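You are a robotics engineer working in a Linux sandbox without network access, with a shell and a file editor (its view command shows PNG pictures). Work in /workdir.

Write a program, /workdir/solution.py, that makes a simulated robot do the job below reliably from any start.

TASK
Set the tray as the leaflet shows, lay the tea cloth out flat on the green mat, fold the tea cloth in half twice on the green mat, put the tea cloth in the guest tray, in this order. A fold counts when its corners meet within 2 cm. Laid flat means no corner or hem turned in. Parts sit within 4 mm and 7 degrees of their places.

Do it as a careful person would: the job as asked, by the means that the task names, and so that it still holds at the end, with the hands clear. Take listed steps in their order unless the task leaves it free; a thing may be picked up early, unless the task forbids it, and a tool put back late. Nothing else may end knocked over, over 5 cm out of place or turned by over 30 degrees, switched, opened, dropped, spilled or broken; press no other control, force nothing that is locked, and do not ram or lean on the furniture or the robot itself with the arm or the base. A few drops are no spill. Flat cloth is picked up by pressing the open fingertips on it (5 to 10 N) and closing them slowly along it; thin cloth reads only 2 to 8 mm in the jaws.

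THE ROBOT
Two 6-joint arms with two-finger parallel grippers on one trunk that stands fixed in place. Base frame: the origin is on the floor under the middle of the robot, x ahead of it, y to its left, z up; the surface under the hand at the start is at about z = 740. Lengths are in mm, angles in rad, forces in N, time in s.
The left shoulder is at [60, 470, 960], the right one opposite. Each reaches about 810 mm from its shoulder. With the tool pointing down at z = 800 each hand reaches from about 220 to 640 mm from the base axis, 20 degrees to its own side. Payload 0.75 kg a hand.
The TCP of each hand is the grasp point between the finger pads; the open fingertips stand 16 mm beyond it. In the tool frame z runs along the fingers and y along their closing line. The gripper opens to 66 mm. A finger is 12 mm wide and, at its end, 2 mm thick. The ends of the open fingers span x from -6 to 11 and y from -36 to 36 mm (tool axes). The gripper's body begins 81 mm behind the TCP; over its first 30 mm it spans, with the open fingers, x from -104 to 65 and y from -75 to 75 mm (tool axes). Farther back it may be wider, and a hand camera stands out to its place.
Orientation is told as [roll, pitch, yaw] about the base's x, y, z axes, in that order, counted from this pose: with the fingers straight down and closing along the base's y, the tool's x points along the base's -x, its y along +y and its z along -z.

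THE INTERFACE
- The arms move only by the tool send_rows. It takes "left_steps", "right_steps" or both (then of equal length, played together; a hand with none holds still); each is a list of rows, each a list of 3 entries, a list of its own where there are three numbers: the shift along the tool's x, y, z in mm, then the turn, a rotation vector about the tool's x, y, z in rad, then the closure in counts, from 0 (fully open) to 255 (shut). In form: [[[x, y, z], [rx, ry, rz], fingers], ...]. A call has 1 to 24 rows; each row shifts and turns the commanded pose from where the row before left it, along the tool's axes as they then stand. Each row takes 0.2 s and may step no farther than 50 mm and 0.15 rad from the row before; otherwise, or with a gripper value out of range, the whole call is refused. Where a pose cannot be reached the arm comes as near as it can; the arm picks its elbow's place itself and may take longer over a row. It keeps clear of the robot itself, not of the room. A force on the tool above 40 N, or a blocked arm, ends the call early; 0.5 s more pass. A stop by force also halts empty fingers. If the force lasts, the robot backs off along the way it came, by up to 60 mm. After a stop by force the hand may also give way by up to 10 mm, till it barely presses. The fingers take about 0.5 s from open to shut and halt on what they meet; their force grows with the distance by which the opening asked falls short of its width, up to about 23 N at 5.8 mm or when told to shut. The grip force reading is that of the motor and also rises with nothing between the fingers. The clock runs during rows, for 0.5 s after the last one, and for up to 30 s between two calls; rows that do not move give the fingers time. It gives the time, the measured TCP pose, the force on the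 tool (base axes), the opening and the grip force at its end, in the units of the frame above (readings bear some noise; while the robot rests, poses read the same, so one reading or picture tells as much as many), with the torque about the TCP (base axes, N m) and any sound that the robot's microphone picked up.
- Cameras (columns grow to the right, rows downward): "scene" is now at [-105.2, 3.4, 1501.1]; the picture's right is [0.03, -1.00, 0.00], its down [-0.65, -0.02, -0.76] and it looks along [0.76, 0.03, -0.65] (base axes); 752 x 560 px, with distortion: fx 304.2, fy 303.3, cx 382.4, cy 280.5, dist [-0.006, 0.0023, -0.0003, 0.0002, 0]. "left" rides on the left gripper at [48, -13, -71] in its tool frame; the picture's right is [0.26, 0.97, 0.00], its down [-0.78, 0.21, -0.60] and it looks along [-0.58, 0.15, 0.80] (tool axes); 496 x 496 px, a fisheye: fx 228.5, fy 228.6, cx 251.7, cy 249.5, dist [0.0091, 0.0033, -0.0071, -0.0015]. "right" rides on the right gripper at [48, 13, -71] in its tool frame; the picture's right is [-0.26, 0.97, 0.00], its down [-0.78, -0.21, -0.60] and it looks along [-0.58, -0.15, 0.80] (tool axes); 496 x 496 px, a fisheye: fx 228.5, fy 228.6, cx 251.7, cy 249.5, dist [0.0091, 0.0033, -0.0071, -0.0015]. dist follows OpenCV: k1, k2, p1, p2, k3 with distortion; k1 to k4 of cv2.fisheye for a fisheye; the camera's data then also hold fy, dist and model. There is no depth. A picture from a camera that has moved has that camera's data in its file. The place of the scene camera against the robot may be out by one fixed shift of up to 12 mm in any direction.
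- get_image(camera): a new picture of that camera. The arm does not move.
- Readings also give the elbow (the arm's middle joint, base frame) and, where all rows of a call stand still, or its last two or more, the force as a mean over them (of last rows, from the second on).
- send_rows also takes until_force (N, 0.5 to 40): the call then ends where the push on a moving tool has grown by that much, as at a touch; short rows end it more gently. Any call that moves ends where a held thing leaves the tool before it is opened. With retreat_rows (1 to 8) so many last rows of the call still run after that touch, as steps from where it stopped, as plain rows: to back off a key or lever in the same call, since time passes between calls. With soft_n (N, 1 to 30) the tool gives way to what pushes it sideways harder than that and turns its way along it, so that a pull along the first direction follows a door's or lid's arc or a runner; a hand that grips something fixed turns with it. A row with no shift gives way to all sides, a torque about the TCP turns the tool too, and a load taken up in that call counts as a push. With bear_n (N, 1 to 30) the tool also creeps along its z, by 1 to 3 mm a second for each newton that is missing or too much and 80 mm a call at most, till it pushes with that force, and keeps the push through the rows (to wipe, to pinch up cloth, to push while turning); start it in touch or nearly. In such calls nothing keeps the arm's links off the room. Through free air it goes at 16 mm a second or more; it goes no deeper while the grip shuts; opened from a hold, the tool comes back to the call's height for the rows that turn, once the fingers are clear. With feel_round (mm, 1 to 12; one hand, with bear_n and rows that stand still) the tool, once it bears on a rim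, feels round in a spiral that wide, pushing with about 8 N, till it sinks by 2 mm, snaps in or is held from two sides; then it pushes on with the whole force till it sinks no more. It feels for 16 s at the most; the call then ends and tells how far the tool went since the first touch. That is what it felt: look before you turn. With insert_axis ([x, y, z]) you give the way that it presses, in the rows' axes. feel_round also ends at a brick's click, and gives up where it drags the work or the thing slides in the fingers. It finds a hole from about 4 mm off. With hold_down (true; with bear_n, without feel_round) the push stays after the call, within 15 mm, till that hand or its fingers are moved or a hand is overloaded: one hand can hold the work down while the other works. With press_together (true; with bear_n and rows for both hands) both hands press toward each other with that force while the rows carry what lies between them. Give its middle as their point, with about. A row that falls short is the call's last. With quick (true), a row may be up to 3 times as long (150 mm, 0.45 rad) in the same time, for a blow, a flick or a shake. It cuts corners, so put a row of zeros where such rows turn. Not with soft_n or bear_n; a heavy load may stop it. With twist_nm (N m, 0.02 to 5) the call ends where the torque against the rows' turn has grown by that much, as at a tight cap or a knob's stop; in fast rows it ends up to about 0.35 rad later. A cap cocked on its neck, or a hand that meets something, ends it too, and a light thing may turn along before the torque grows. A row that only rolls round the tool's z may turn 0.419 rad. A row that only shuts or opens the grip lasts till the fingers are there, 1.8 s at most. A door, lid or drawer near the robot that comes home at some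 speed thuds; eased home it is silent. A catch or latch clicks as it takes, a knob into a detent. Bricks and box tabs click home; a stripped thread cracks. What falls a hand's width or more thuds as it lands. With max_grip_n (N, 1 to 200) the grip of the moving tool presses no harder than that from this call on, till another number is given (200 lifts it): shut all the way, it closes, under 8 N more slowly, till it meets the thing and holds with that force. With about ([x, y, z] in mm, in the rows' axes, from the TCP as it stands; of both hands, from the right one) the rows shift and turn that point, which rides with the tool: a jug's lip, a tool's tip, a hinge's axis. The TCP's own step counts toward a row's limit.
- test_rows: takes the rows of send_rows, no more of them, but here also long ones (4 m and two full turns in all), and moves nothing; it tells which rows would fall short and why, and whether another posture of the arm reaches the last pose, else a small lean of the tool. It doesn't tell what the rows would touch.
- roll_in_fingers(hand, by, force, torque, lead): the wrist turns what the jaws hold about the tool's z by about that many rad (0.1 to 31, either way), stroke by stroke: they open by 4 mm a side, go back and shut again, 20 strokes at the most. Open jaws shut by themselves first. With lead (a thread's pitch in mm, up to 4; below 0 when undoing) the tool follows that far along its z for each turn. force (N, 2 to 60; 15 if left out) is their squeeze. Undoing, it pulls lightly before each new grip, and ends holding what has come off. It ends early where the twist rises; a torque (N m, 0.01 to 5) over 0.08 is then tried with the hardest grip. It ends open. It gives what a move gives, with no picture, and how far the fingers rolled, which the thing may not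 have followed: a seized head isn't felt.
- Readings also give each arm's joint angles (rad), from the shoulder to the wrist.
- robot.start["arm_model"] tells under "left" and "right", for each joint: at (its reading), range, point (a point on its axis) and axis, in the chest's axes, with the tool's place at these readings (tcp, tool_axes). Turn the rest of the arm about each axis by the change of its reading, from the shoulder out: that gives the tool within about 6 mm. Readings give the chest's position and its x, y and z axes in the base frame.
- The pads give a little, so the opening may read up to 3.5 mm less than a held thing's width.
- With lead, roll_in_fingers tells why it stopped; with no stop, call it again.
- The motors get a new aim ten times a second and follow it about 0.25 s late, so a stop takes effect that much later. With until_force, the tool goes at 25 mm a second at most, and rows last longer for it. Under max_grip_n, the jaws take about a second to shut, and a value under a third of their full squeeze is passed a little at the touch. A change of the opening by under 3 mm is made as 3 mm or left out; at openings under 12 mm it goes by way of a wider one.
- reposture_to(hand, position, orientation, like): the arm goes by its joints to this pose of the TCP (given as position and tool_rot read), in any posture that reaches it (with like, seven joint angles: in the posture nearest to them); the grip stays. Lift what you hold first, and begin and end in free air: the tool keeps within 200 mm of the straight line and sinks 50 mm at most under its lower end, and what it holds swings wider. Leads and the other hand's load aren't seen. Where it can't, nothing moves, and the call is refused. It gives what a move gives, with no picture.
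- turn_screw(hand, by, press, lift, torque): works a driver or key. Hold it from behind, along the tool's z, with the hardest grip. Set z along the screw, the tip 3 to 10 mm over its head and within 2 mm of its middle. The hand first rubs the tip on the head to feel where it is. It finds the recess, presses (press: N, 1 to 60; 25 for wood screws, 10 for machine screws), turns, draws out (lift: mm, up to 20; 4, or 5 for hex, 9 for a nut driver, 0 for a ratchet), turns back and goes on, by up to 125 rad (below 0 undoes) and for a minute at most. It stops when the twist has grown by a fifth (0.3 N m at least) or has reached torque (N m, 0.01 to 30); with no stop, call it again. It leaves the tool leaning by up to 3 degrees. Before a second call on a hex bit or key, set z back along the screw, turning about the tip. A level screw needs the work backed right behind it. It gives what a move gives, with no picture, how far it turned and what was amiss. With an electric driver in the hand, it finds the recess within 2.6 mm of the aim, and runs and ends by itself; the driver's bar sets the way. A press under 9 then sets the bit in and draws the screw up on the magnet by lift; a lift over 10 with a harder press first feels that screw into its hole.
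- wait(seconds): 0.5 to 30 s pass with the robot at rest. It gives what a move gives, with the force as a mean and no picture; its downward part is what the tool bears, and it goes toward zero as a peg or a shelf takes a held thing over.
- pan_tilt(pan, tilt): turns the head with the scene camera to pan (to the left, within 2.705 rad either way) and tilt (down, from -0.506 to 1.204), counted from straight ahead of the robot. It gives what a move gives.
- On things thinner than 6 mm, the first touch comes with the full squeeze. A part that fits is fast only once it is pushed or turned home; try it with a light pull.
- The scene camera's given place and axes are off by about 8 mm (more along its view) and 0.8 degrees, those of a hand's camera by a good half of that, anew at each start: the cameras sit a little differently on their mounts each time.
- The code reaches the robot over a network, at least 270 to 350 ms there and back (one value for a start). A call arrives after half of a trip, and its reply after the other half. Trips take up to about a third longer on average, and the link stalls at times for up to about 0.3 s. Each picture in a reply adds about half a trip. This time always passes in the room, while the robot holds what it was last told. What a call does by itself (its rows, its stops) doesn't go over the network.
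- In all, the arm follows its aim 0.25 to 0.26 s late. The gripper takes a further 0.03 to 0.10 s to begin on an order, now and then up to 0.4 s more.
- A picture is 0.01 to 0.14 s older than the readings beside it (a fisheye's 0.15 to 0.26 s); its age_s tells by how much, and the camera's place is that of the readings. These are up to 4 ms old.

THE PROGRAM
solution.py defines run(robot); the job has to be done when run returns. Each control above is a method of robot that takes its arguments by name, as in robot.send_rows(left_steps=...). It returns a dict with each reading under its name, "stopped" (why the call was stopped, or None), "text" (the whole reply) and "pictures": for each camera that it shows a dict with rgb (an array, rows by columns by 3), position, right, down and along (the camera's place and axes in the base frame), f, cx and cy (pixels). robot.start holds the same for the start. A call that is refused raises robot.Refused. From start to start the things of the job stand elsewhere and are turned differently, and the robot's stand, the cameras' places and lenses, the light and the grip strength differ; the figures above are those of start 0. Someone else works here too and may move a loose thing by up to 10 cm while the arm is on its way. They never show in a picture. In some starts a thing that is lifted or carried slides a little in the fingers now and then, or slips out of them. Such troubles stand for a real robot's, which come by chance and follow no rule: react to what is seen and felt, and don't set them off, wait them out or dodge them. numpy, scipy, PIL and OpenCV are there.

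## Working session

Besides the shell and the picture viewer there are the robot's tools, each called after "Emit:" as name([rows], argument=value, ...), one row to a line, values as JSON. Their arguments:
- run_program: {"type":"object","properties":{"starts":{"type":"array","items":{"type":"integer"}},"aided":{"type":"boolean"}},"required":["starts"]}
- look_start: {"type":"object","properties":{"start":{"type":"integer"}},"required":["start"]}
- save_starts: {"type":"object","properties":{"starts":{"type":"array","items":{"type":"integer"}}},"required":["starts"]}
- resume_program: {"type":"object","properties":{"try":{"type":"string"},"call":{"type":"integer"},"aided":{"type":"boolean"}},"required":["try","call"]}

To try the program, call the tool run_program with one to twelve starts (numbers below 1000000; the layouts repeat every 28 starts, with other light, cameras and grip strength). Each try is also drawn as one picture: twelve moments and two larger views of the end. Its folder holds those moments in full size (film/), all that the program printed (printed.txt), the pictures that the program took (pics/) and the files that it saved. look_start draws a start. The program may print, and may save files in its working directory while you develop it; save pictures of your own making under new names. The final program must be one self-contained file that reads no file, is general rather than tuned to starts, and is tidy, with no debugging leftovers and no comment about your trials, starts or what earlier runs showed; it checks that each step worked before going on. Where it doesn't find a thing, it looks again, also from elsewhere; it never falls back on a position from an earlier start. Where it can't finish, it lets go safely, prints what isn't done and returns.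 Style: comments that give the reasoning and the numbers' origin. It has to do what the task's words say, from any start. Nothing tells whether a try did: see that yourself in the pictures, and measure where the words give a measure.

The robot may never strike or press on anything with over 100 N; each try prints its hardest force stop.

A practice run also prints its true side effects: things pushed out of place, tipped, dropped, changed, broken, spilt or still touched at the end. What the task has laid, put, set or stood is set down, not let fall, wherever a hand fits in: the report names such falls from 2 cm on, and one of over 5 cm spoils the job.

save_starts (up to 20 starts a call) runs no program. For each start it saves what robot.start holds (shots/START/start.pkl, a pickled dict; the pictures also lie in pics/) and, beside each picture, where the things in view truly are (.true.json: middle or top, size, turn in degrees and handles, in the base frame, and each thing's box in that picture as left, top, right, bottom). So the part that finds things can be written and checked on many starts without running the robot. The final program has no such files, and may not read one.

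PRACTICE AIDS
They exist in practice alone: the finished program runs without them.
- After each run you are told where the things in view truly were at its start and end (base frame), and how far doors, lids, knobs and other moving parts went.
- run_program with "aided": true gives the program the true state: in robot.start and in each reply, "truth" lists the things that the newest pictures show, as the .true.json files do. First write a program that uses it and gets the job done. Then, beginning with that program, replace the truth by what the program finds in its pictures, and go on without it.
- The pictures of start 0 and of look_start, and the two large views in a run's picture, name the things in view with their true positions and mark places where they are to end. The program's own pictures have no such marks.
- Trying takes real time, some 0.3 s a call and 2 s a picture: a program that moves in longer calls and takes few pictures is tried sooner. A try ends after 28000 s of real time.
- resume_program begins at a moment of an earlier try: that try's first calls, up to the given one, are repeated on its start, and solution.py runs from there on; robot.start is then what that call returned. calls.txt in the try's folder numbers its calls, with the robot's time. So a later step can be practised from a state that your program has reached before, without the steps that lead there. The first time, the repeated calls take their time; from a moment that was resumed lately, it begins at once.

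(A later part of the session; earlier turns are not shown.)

```bash
cd /workdir; cat src/40_arms.py; cat b.sh; cat devhead.py; cat exp/common2.py; cat exp/e62.py; cat exp/e71.py
```

```text
# ------------------------------------------------------------------ motion
# A joint comes to rest short of its aim by its friction, and the shoulder and elbow sag.
# Both were read off joint angles against commands and are added to the aim beforehand.

FRICTION = np.array([2.3, 12.5, 7.0, 2.5, 3.0, 2.5]) * 1e-3     # rad
TAKE_UP = np.array([2.0, 2.0, 5.0, 4.0, 4.0, 4.0]) * 1e-3       # travel over which it is added
STIFFNESS = 2.0                         # N per mm that the aim lies below a surface
FULL_OPEN = 66.0
FAST, STEADY, SLOW = 34.0, 20.0, 8.0    # mm a row
TRUNK_FRONT, TRUNK_SIDE = 183.0, 330.0  # the robot keeps its wrists out of this space
TURN_ARM = 300.0                        # a turn of 1 rad counts as so many mm of path


def sag(hand, q):
    elbow, wrist = (norm((p - SHOULDER[hand])[:2]) for p in forward(hand, q)[2:])
    return np.array([0, 2.3e-5 * (elbow + 1.4 * wrist), 2.7e-5 * (wrist - elbow), 0, 0, 0])


def resampled(rows, at_these, given_at):
    return np.stack([np.interp(at_these, given_at, column) for column in rows.T], 1)


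def between(a, b, share):
    """The pose that share of the way from pose a to pose b."""
    return a[0] + share * (b[0] - a[0]), a[1] @ turn(share * turn_of(a[1].T @ b[1]))


class Arms:
    """Both arms in the calibrated frame. A pose is (fingertips' middle, tool axes)."""

    def __init__(self, robot):
        self.robot = robot
        self.calibration = Calibration(np.zeros(3), np.zeros(3))
        self.q, self.opening, self.force = {}, {}, {}
        self._read(robot.start)
        self.aim = {hand: self.q[hand] - sag(hand, self.q[hand]) for hand in HANDS}
        self.closure = {hand: 0 for hand in HANDS}

    def _read(self, reply):
        self.reply = reply
        for hand in HANDS:
            axes = Rotation.from_euler("xyz", reply[hand + "_tool_rot"]).as_matrix() @ tool_axes(0.0)
            q = inverse(hand, np.array(reply[hand + "_position"], float), axes)
            read = np.array(reply[hand + "_joint angles"])[[0, 1, 3, 4, 5, 6]] * JOINT_SIGN[hand]
            self.q[hand] = q if q is not None and abs(q - read).max() < 0.02 else read
            self.opening[hand] = reply[hand + "_grip_width"]
            self.force[hand] = np.array(reply.get(hand + "_mean force", reply[hand + "_contact_force"]))

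    def pose(self, hand, q=None):
        position, axes = self.calibration.tool(hand, self.q[hand] if q is None else q)
        return position + axes @ TIP, axes

    def joints(self, hand, pose):
        return self.calibration.joints(hand, pose[0] - pose[1] @ TIP, pose[1])

    def look(self, camera):
        view = View(camera, self.robot.get_image(camera=camera)["pictures"][camera])
        view.opening = self.opening.get(camera)
        view.image *= self.calibration.gain.get(camera, 1)
        return self.calibration.place(view)

    def _send(self, aims, **options):
        """Play joint aims, one a row and hand. Returns whether a force that was asked for stopped it."""
        count = len(next(iter(aims.values())))
        size, first = int(np.ceil(count / np.ceil(count / 24))), 0
        held = {hand: self.opening[hand] for hand in aims if self.holds(hand) and aims[hand][-1][1] == 255}
        while first < count:
            chunks = {hand: series[first:first + size] for hand, series in aims.items()}
            try:
                reply = self.robot.send_rows(**{hand + "_steps": self._rows(hand, chunks[hand]) for hand in aims}, **options)
            except self.robot.Refused as refusal:
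                raise Trouble("a move was refused: %s" % refusal) from None
            self._read(reply)
            for hand in aims:
                self.aim[hand], self.closure[hand] = chunks[hand][-1]
            stopped = reply["stopped"]
            if stopped:
                for hand in aims:       # a stop sets the command to the measured pose
                    self.aim[hand] = self.q[hand].copy()
                if "as was asked" in stopped:
                    return True
                # Cloth that only brushes a pad counts as a thing that got lost, too.
                if "left the tool" not in stopped or any(self.opening[hand] < max(0.6, width - 12) for hand, width in held.items()):
                    raise Trouble("a move was " + stopped.split(";")[0])
                first += max(int(re.search(r"row (\d+)", stopped)[1]) - 2, 1)
                continue
            short = re.findall(r"short by ([\d.]+) mm", reply["text"])
            if short:
                for hand in aims:       # the command now lies where the arm got to
                    self.aim[hand] = self.q[hand] - sag(hand, self.q[hand])
                if max(map(float, short)) > 12:
                    raise Trouble("an arm fell short of its aim")
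            first += size
        return False

    def _rows(self, hand, aims):
        poses = [forward(hand, aim)[:2] for aim in [self.aim[hand]] + [aim for aim, _ in aims]]
        return [[((b[0] - a[0]) @ a[1]).round(3).tolist(), turn_of(a[1].T @ b[1]).round(5).tolist(), int(closure)]
                for a, b, (_, closure) in zip(poses, poses[1:], aims)]

    def holds(self, hand):
        return self.closure[hand] == 255 and self.opening[hand] > 0.6

    def _track(self, hand, poses, lengths, shares):
        """Joint angles now and at those shares of a chain of straight lines from the present pose."""
        chain = [self.pose(hand)] + poses
        ends = np.r_[0, np.cumsum(lengths)]
        track = [self.q[hand]]
        for s in shares * ends[-1]:
            i = min(np.searchsorted(ends, s, "right"), len(poses)) - 1
            track.append(self.joints(hand, between(chain[i], chain[i + 1], (s - ends[i]) / lengths[i])))
        if track[-1] is None:
            raise Trouble("the %s hand can't reach %s" % (hand, poses[-1][0].round()))
        # Where the line leaves the arm's range, the joints go straight across the gap.
        known = [i for i, q in enumerate(track) if q is not None]
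        return resampled(np.array([track[i] for i in known]), np.arange(len(track)), known)

    def _parts(self, hand, track, spin):
        """Into how many rows each step of a track has to be cut. A wrist that has to spin round
        swings the hand off its line, so it may do so only when empty and high up."""
        poses = [forward(hand, q)[:2] for q in track]
        jumps = abs(np.diff(track, axis=0)).max(1)
        if not spin and any(jump > 1.2 and (self.holds(hand) or pose[0][2] < 880) for jump, pose in zip(jumps, poses)):
            raise Trouble("a wrist would have to spin round on the way")
        return np.ceil([max(norm(b[0] - a[0]) / 41, norm(turn_of(a[1].T @ b[1])) / 0.125, jump / (0.1 if jump > 1.2 else 0.4), 1)
                        for a, b, jump in zip(poses, poses[1:], jumps)])

    def _lengths(self, hand, poses):
        chain = [self.pose(hand)] + poses
        return [max(norm(b[0] - a[0]), TURN_ARM * norm(turn_of(a[1].T @ b[1])), 1e-3)
                for a, b in zip(chain, chain[1:])]

    def move(self, paths, speed=FAST, opening=None, free=True, spin=False, **options):
        """Move hands through poses: paths is {hand: pose or list of poses}. Paths with equally
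        many poses keep step. opening is one width, or two between which it changes on the way.
        free says that the hands end clear of everything."""
        paths = {hand: path if isinstance(path, list) else [path] for hand, path in paths.items()}
        lengths = {hand: self._lengths(hand, path) for hand, path in paths.items()}
        if len({len(path) for path in paths.values()}) == 1:
            lengths = dict.fromkeys(paths, np.max(list(lengths.values()), 0))
        length = max(sum(legs) for legs in lengths.values())
        # Ease in and out, so that nothing swings and the joints end on their friction's edge.
        pace = np.ones(int(np.ceil(length / speed)))
        if length > 8:
            pace = np.r_[0.5, pace[1:], 0.55, 0.25]
        shares = np.cumsum(pace) / pace.sum()
        tracks = {hand: self._track(hand, path, lengths[hand], shares) for hand, path in paths.items()}
        rows = np.r_[0, np.cumsum(np.max([self._parts(hand, track, spin) for hand, track in tracks.items()], 0))]
        shares = np.interp(np.arange(rows[-1]) + 1, rows, np.r_[0, shares])
        tracks = {hand: resampled(track, np.arange(rows[-1]) + 1, rows) for hand, track in tracks.items()}
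        aims, leans = {}, {}
        for hand, track in tracks.items():
            closures = [self.closure[hand] if opening is None else
                        self.counts(np.interp(share, (0, 1), np.broadcast_to(opening, 2))) for share in shares]
            before = self.q[hand]
            lean = np.clip((self.aim[hand] + sag(hand, before) - before) / FRICTION, -1, 1)
            aims[hand], sure = [], np.zeros(6)
            for q, closure in zip(track, closures):
                lean = np.clip(lean + (q - before) / TAKE_UP, -1, 1)
                sure = np.where((q - before) * lean >= 0, sure + abs(q - before), 0)
                aims[hand].append((q - sag(hand, q) + lean * FRICTION, closure))
                before = q
            leans[hand] = lean, sure > 2 * TAKE_UP
        gaps = [hands_apart([self.pose(hand, tracks[hand][i] if hand in tracks else None) for hand in HANDS])
                for i in range(len(shares))]
        if min(gaps) < min(-4.0, gaps[0] - 1):      # the model is some 15 mm too fat
            raise Crowded()
        stopped = self._send(aims, **options)
        if free and not stopped:
            # What a joint still lacks is a steady error of the aim; later moves make up for it.
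            for hand, (lean, moved) in leans.items():
                resting = self.q[hand] - sag(hand, self.q[hand]) + lean * FRICTION
                self.aim[hand] = np.where(moved, resting, self.aim[hand])
        return stopped

    def centre(self, targets, offset=np.zeros(3), within=0.7):
        """Bring the fingertips, or a point at that offset from them in the tool's axes, over
        {hand: (x, y)}. Only the arm's foot and the wrist turn: they have little friction."""
        def spot(hand, q):
            position, axes = self.calibration.tool(hand, q)
            return (position + axes @ (TIP + offset))[:2]

        for _ in range(4):
            aims = {}
            for hand, target in targets.items():
                here = spot(hand, self.q[hand])
                if norm(target[:2] - here) > within:
                    joints = np.eye(6)[[0, 4]]
                    levers = np.array([spot(hand, self.q[hand] + 1e-3 * j) - here for j in joints]) / 1e-3
                    change = np.linalg.solve(levers.T, target[:2] - here) @ joints
                    aims[hand] = [(self.aim[hand] + np.clip(1.1 * change, -0.03, 0.03), self.closure[hand])]
            if not aims:
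                break
            self._send(aims)

    @staticmethod
    def counts(opening):
        return int(round(255 * (1 - np.clip(opening / FULL_OPEN, 0, 1))))

    def grip(self, hands, openings, **options):
        """Rows that stand still and take the fingers through these openings (mm)."""
        self._send({hand: [(self.aim[hand], self.counts(w)) for w in openings] for hand in hands}, **options)

    def glide(self, hands, openings):
        """The same at an even 0.2 s a row: a slight roll to and fro keeps rows from waiting."""
        roll = np.array([0, 0, 0, 0, 0, 0.002])
        aims = {hand: self.aim[hand] for hand in hands}
        self._send({hand: [(aims[hand] + i % 2 * roll, self.counts(w)) for i, w in enumerate(openings)] for hand in hands})

    def press(self, hands, force):
        """With the fingertips on something, shift their aim until they push with about that force.
        Returns how far each aim was raised."""
        raised = dict.fromkeys(hands, 0.0)
        for _ in range(5):
            aims = {}
            for hand in hands:
                step = np.clip((self.force[hand][2] - force) / STIFFNESS, -4, 3)
                position, axes = forward(hand, self.aim[hand])[:2]
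                aim = inverse(hand, position + step * UP, axes)
                if abs(step) > 1.2 and aim is not None:
                    aims[hand] = [(aim, self.closure[hand])]
                    raised[hand] += step
            if not aims:
                break
            self._send(aims)
        return raised

    def reaches(self, hand, pose):
        """Whether the pose leaves every joint room for corrections."""
        q = self.joints(hand, pose)
        if q is None or (q < JOINT_LOW + 0.09).any() or (q > JOINT_HIGH - 0.06).any():
            return False
        wrist = forward(hand, q)[3]
        return wrist[0] > TRUNK_FRONT or abs(wrist[1]) > TRUNK_SIDE

    def swung(self, hand, point, axes, least=0.0, most=1.3):
        """A pose at point: these axes with the fingers swung away from the shoulder (close by,
        toward it) just as far as the reach needs. None if there is none."""
        outward = bearing(point - SHOULDER[hand])
        for tilt in sorted(np.arange(least - 0.6, most + 1e-6, 0.03), key=lambda tilt: abs(tilt - least)):
            pose = np.array(point, float), turn(tilt * np.array([np.sin(outward), -np.cos(outward), 0])) @ axes
            if self.reaches(hand, pose):
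                return pose
        return None

    def reaching(self, hand, point, yaw=None, least=0.0, most=1.0):
        """The same from upright fingers."""
        yaw = bearing(point - SHOULDER[hand]) if yaw is None else yaw
        return self.swung(hand, point, tool_axes(yaw), least, most)

    def shift(self, hands, ways, speed):
        """Move hands through the offsets ways(tool axes) from where they are, as far as they reach."""
        paths = {}
        for hand in hands:
            point, axes = self.pose(hand)
            path = [self.swung(hand, point + way, axes) for way in ways(axes)]
            if any(path):
                paths[hand] = [pose for pose in path if pose]
        if paths:
            self.move(paths, speed)

    def parked(self, hand):
        """Beside the table's middle, where the hand hides nothing from the scene camera."""
        return np.array([290.0, 640.0 * SIDE[hand], 985.0]), tool_axes(0.0)

    def park(self, hands=HANDS):
        paths = {}
        for hand in hands:
            position, axes = self.pose(hand)
            # Up first: at 900 the fingertips clear all that stands on the table.
            rise = self.swung(hand, at(position, 900.0), axes) if position[2] < 880 else None
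            paths[hand] = ([rise] if rise else []) + [self.parked(hand)]
        # Hands that are in each other's way go one by one; where rising would meet, straight out.
        for order in ([hands], [hands[:1], hands[1:]], [hands[1:], hands[:1]]):
            for first in (0, -1):
                try:
                    for group in filter(None, order):
                        self.move({hand: paths[hand][first:] for hand in group}, spin=True)
                    return
                except Crowded:
                    pass
        raise Crowded()


def calibrate(arms):
    """Find mat and tray, and fit the errors of arms and cameras."""
    arms.park()
    for pan, tilt in ((0.0, 0.85), (0.0, 0.7), (0.25, 0.95), (-0.25, 0.95)):
        arms.robot.pan_tilt(pan=pan, tilt=tilt)
        arms.robot.wait(seconds=0.5)
        scene = arms.look("scene")
        mat, tray = find_mat_and_tray(scene)
        if mat is not None and tray is not None:
            break
    else:
        raise Trouble("the green mat or the guest tray was not found")
    calibration = arms.calibration = Calibration(mat, tray)
    views = {"scene": [scene], "left": [], "right": []}
    # Each hand looks at the edges from places and turns that move every joint. Entries:
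    # x from the mat's middle, y from it toward the hand's side, height, yaw inward, tilt.
    near_mat = [(-160, 40, 980, 0.2, 0.0), (-60, 20, 900, 0.9, 0.4), (-150, 0, 890, -0.1, 0.0)]
    aside = [(-130, 290, 960, 0.5, 0.0), (0, 270, 900, 0.8, 0.0), (-140, 250, 900, 0.0, 0.35)]
    for first in HANDS:
        for stations in zip(near_mat, aside):
            poses = {}
            for hand in HANDS:
                x, y, z, yaw, tilt = stations[hand != first]
                point = at(mat[:2] + [x, y * SIDE[hand]], z)
                point[0] = np.clip(point[0], 280, 430)      # short of the leaflet
                poses[hand] = arms.reaching(hand, point, -yaw * SIDE[hand], tilt)
            arms.move({hand: pose for hand, pose in poses.items() if pose})
            arms.grip(HANDS, [FULL_OPEN])
            for hand in HANDS:
                views[hand].append(arms.look(hand))
    for series in views.values():
        calibration.balance(series)
        for view in series:
            calibration.add(view, ["mat", "tray"] + ["fingers"] * (view.name in HANDS))
    fitted = calibration.solve()
    for hand in HANDS:
        if fitted.get((hand, "mat"), 0) < 200 or fitted.get((hand, "fingers"), 0) < 100:
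            raise Trouble("the %s hand's camera could not be calibrated" % hand)
    return fitted

#!/bin/bash
# b.sh eNN 'PARAMS' snaps...
e=$1; p=$2; shift 2; cat exp/common2.py exp/$e.py > /tmp/e.py; ./go.sh /tmp/e.py "$p" "$@" 2>&1 | tail -3; python3 -m pyflakes solution.py 2>/dev/null | grep -i undefined

# ---- dev harness
import pickle as _pk, sys as _sys, time as _time, traceback as _tb, base64 as _b64
np.set_printoptions(precision=1,suppress=True,linewidth=220)
LOG=[]; _OUT=[]
def P(*a):
    _OUT.append('[%d] '%(len(LOG)-1+OFFSET[0])+' '.join(('%.2f'%x if isinstance(x,float) else str(x)) for x in a))
OFFSET=[0]
class Rec:
    def __init__(s,robot): s._r=robot; s.start=robot.start; s.Refused=robot.Refused; LOG.append(('start',None,robot.start))
    def __getattr__(s,n):
        def f(**k):
            r=getattr(s._r,n)(**k); LOG.append((n,k,r))
            if r.get('stopped'): P('STOP',r['stopped'][:110])
            for l in r['text'].split('\n'):
                if 'reach' in l or 'sound' in l or 'short' in l: P('TEXT',l[:160])
            return r
        return f
def truth(name,arms=None):
    for n,k,r in LOG[::-1]:
        for t in r.get('truth') or []:
            if t['name']==name: return t
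def tomine(arms,p):
    m=np.array(truth('green mat')['top'],float); p=np.array(p,float)
    return at(world(arms.calibration.value['mat'],p[...,:2]-m[:2]),p[...,2])
SNAP={}
def snap(arms,**extra):
    d={k:v for k,v in arms.__dict__.items() if k not in('robot','reply','calibration')}
    SNAP[len(LOG)-1+OFFSET[0]]=_pk.dumps((d,arms.calibration.value,dict(extra,gain=arms.calibration.gain))); P('SNAP')
def restore(robot,blob):
    d,v,extra=_pk.loads(_b64.b64decode(blob)); a=Arms.__new__(Arms); a.__dict__.update(d); a.robot=robot
    a.calibration=Calibration(v['mat'],v['tray']); a.calibration.value=v; a.calibration.gain=extra.get('gain',{}); return a,extra
def harness(f):
    def go(robot):
        t=_time.time()
        try: f(Rec(robot))
        except Exception: P(_tb.format_exc())
        finally:
            P('real',_time.time()-t); open('out.txt','w').write('\n'.join(_OUT)+'\n'); _pk.dump(LOG,open('log.pkl','wb')); _pk.dump(SNAP,open('snap.pkl','wb'))
    return go
def cl(A,tag=''):
    A.look('scene'); t=truth('tea cloth'); P('CLOTH',tag,np.array(t['own_corners']).astype(int).tolist(),t['lies_open'],t['top_z'],{k:v for k,v in t.items() if k not in('name','centre','corners','top_z','own_corners','lies_open')}); return tomine(A,t['own_corners'])
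def err(A,h,pose,tag=''): p,R=A.pose(h); P(tag,h,'err',p-pose[0],np.degrees(turn_of(R@pose[1].T)),'F',A.force[h],'w',A.opening[h],A.reply[h+'_grasp_force'],A.reply['time'])

def resume(robot):
    "the snapshot whose left joints are those of robot.start"
    st=robot.start
    if 'left_position' not in st: st=robot.wait(seconds=0.5); OFFSET[1:]=[1]
    a=Arms.__new__(Arms); a.q={}; a.opening={}; a.force={}; a._read(st)
    k=min(BLOBS,key=lambda k:abs(np.array(BLOBS[k][1])-a.q['left']).max()); OFFSET[0]=BLOBS[k][0]; P('RESUME',k)
    A,extra=restore(robot,BLOBS[k][2]); A._read(st); return A,extra
def sides_of(c): c=np.array(c,float)[:,:2]; return norm(c-np.roll(c,-1,0)).round().astype(int).tolist()
def gaps():
    c=np.array(truth('tea cloth')['own_corners'],float); d=[norm(c[i,:2]-c[j,:2]) for i,j in ((0,1),(3,2),(0,3),(1,2),(0,2),(1,3))]
    return np.round(d).astype(int).tolist()
def traced(name):
    def f(self,*a,**k):
        P('>',name,*[x for x in a if isinstance(x,(bool,str,Trouble,np.bool_))],*[{h:c.tip.round().tolist() for h,c in x.items()} for x in a if isinstance(x,dict) and isinstance(list(x.values())[0],Corner)])
        self.last=name; return getattr(Cloth,name)(self,*a,**k)
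    return f
class Dev(Cloth):
    last='in'; stop=False
    def survey(J):
        s=Cloth.survey(J); t=truth('tea cloth'); LOG[-1][1]['survey']=J.last[:6]; c=s.square()
        P('SURVEY',J.last,'t',int(J.arms.reply['time']),'area %.2f'%(s.area/9e4),'lack %.1f'%J.lack_of(s,c) if c else 'box %d %d'%tuple(s.size),t['lies_open'],t['top_z'],np.array(t['own_corners']).astype(int).tolist(),gaps()); snap(J.arms,things=J.room.things)
        if J.arms.reply['time']>globals().get('LIMIT',1e9): raise TimeoutError
        return s
    def bear_down(J,poses,force):
        r=Cloth.bear_down(J,poses,force); A=J.arms
        if J.last[:6] in('first_','second','into_t','out_of'):
            P('press',*[(h[0],'x %.1f y %.1f z %.1f roll %.1f tilt %.0f F %.0f up %.0f'%(*((A.pose(h)[0]-p)@R)[:2],(A.pose(h)[0]-p)[2],np.degrees(A.pose(h)[1][2,1]),np.degrees(np.arccos(-R[2,2])),A.force[h][2],r[h])) for h,(p,R) in poses.items()])
        return r
    def pinch(J,poses,opening,*a,**k):
        if J.last[:6]=='first_':
            C=tomine(J.arms,truth('tea cloth')['own_corners']); P('aim off',[round(float((C[np.argsort(norm(C-p))[:2]].mean(0)-p)@R[:,1]),1) for p,R in poses.values()])
        r=Cloth.pinch(J,poses,opening,*a,**k); P('pinched',[J.arms.opening[h] for h in poses],truth('tea cloth')['own_corners']); return r
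    def strip(J,shape):
        J.measured=None; r=Cloth.strip(J,shape); P('strip',r,J.measured)
        if r is None and J.last in('stroke','first_fold','recover') and J.stop: raise TimeoutError
        return r
    def packet(J,shape,yaw):
        J.measured=None; r=Cloth.packet(J,shape,yaw); b=J.compartment(); P('packet',r,J.measured,'in tray',local(b,shape.outline).min(0),local(b,shape.outline).max(0))
        for h in CLOSE:
            tip=truth('tea cloth')['own_corners'][0]; J.arms.move({h:J.arms.reaching(h,at(np.array(tip)+[-25,-25,0],830.),.8)},opening=66.); J.arms.grip([h],[66.]); J.arms.look(h); LOG[-1][1]['survey']='close'
        if r is None and STOP: raise TimeoutError
        return r
    def make_room(J,shape):
        w=J.free_width(); r=Cloth.make_room(J,shape)
        if r: P('> make_room',w,J.room.things['basket'][0]); J.last='room'
        return r
    def note(J,tag):
        st(J.arms,tag)
        if tag in PICS:
            for h in HANDS: J.arms.look(h); LOG[-1][1]['survey']=tag
    def see_foot(J,goal):
        r=Cloth.see_foot(J,goal); LOG[-1][1]['survey']='foot'; J.arms.look('scene'); C=tomine(J.arms,truth('tea cloth')['own_corners']); P('foot goal',goal,'seen',r,'%.2f'%r[2],'true',C.round().astype(int).tolist(),gaps()[:4]); return r
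    def stroke(J,lines):
        last=J.last; J.last='stroke'; r=Cloth.stroke(J,lines)
        if r: P('> stroke',{h:(np.round(p[0]).tolist(),np.round(p[-1]-p[0]).tolist()) for h,p in lines.items()})
        return r
    def slip_off(J,hands):
        if J.last[:6]!='first_':
            st(J.arms,'down')
            for h in hands: J.arms.look(h); LOG[-1][1]['survey']='down'
        Cloth.slip_off(J,hands)
for n in ('recover','out_of_basket','draw_out','hang_and_lay','first_fold','second_fold','into_tray','slide_packet'): setattr(Dev,n,traced(n))
def job(A,extra={}):
    room=Room(); room.things.update({k:(p,2*(s+r) if OLD else s,t,r) for k,(p,s,t,r) in extra.get('things',{}).items()}); room.put('tray',A.calibration.value['tray'],TRAY_SIZE,TRAY_TOP); return Dev(A,room)
OLD=False; CLOSE=(); STOP=True; PICS=('under','shut')
print=P
def st(A,tag,pics=False):
    A.look('scene'); LOG[-1][1]['survey']=tag; t=truth('tea cloth'); c=tomine(A,t['own_corners']); ps=[A.pose(h)[0] for h in HANDS]
    P(tag,'tips',np.round(ps).astype(int).tolist(),'w',[A.opening[h] for h in HANDS],'C',c.round().astype(int).tolist(),gaps()[:4],t['top_z'])
    if pics: A.look('left'); A.look('right')
    return c
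def tc(A,tag,pics=()):
    A.look('scene'); LOG[-1][1]['survey']=tag; t=truth('tea cloth'); C=tomine(A,t['own_corners'])
    P(tag,[A.pose(h)[0].round().astype(int).tolist() for h in HANDS],[A.opening[h] for h in HANDS],C.round().astype(int).tolist(),gaps()[:4],t['top_z'])
    for h in pics: A.look(h)
    return C
def scoop_axes(yaw,tilt):
    "fingers swung toward yaw, closing in that plane; camera on the right of yaw... "
    return tool_axes(yaw-np.pi/2,tilt,yaw)
def scoop_pose(xy,z,yaw,tilt,w):
    R=scoop_axes(yaw,tilt); up=R[:,1]*np.sign(R[2,1]); return at(xy,z)+up*w/2,R
def tp(A,name):
    t=truth(name); c=tomine(A,t['centre']); c[2]=t['foot_top_z'][0]; return c,t['tilt'],t['foot_top_z'][1]
def ptraced(name):
    def f(self,*a,**k):
        P('>',name,'t',int(self.arms.reply['time']),*[x.name if isinstance(x,Part) else x for x in a if isinstance(x,(str,Part,Trouble))])
        if self.arms.reply['time']>globals().get('LIMIT',1e9): raise TimeoutError
        return getattr(Setting,name)(self,*a,**k)
    return f
_measure=Part.measure
def measure(part,view,spot,rise=1.0,lean=0.02):
    r=_measure(part,view,spot,rise,lean); LOG[-1][1]['survey']=part.name; LOG[-1][1]['guess']=spot; LOG[-1][1]['mode']=(rise,lean); c,tilt,top=tp(ARMS[0],part.name); c[2]=(c[2]+top-part.height)/2
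    P('measure',part.name,(rise,lean),'true',c,'tilt',tilt,'guess',spot-c,'seen',r and (r[0]-c,round(np.degrees(r[1]))),part.inliers)
    if FALLBACK and norm(c-spot)<20 and (r is None or (norm(r[0]-c)>(5 if rise>1 else 4) or lean>.1)): return c,np.radians(tilt)
    return r
FALLBACK=False
Part.measure=measure; ARMS=[]
class DevS(Setting):
    def survey(J,part):
        Setting.survey(J,part); P('survey',{p.name:((s-tp(J.arms,p.name)[0]).round().tolist(),tp(J.arms,p.name)[1]) for p,s in J.spots.items()}); snap(J.arms,things=J.room.things,spots={p.name:s for p,s in J.spots.items()},done=[p.name for p in J.done])
    def check_grip(J,hand,part):
        A=J.arms; A.look(hand); p,R=A.pose(hand); c,tilt,top=tp(A,part.name); P('grip',hand,A.opening[hand],'tilt %.2f'%np.arccos(-R[2,2]),'in hand',(c-p)@R,'part',c,tilt); Setting.check_grip(J,hand,part)
    def release(J,hand,part,spot):
        A=J.arms; A.look(hand); c,tilt,top=tp(A,part.name); P('release',hand,'F',A.force[hand],'off',c-spot,tilt,top); Setting.release(J,hand,part,spot)
for n in ('recover','relay','seat','take','carry'): setattr(DevS,n,ptraced(n))
def setting(A,extra={}):
    ARMS[:]=[A]; room=Room(); room.put('tray',A.calibration.value['tray'],TRAY_SIZE,TRAY_TOP); room.things.update(extra.get('things',{})); J=DevS(A,room); byname={p.name:p for p in PARTS}
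    J.spots={byname[n]:s for n,s in extra.get('spots',{}).items()}; J.done=[byname[n] for n in extra.get('done',[])]; return J
def layout(robot):
    c=[t for t in robot.start['truth'] if t['name']=='bamboo basket']
    return min(BASKETS,key=lambda k:norm(np.array(BASKETS[k])-c[0]['centre'][:2])) if c else 7
BASKETS={0:(418,321),1:(386,236),2:(368,294),3:(369,230),4:(385,255),5:(374,207),6:(383,272),8:(382,160),9:(378,328),10:(401,279),11:(394,220),12:(373,202),13:(379,234),14:(394,307),15:(348,253),16:(390,286),17:(387,272),18:(399,380),19:(368,185),20:(394,311),21:(380,235),22:(363,362),23:(356,79),24:(383,172),25:(348,158),26:(367,235),27:(422,222)}

@harness
def run(robot):
    lay=layout(robot); A=Arms(robot); calibrate(A); P('layout',lay,'t',A.reply['time'])
    if lay in (0,3,10,11,15,23):
        J=setting(A); J.set_tray(); A.park(); A.look('scene')
        P('DONE',A.reply['time'],{p.name:((tp(A,p.name)[0]-J.seat_of(p)[0]).round(1).tolist(),tp(A,p.name)[1]) for p in PARTS}); return
    J=job(A); t=A.calibration.value['tray']
    J.room.put('mug',np.r_[world(t,[103,-50]),0],(60,60),860.,30.); J.room.put('bowl',np.r_[world(t,[103,50]),0],(60,60),780.,30.)
    J.fold_and_stow(); P('DONE',gaps(),local(J.tray,J.survey().place)-COMPARTMENT)
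@harness
def run(robot):
    A,extra=resume(robot); J=job(A,extra); J.fold_and_stow()
```

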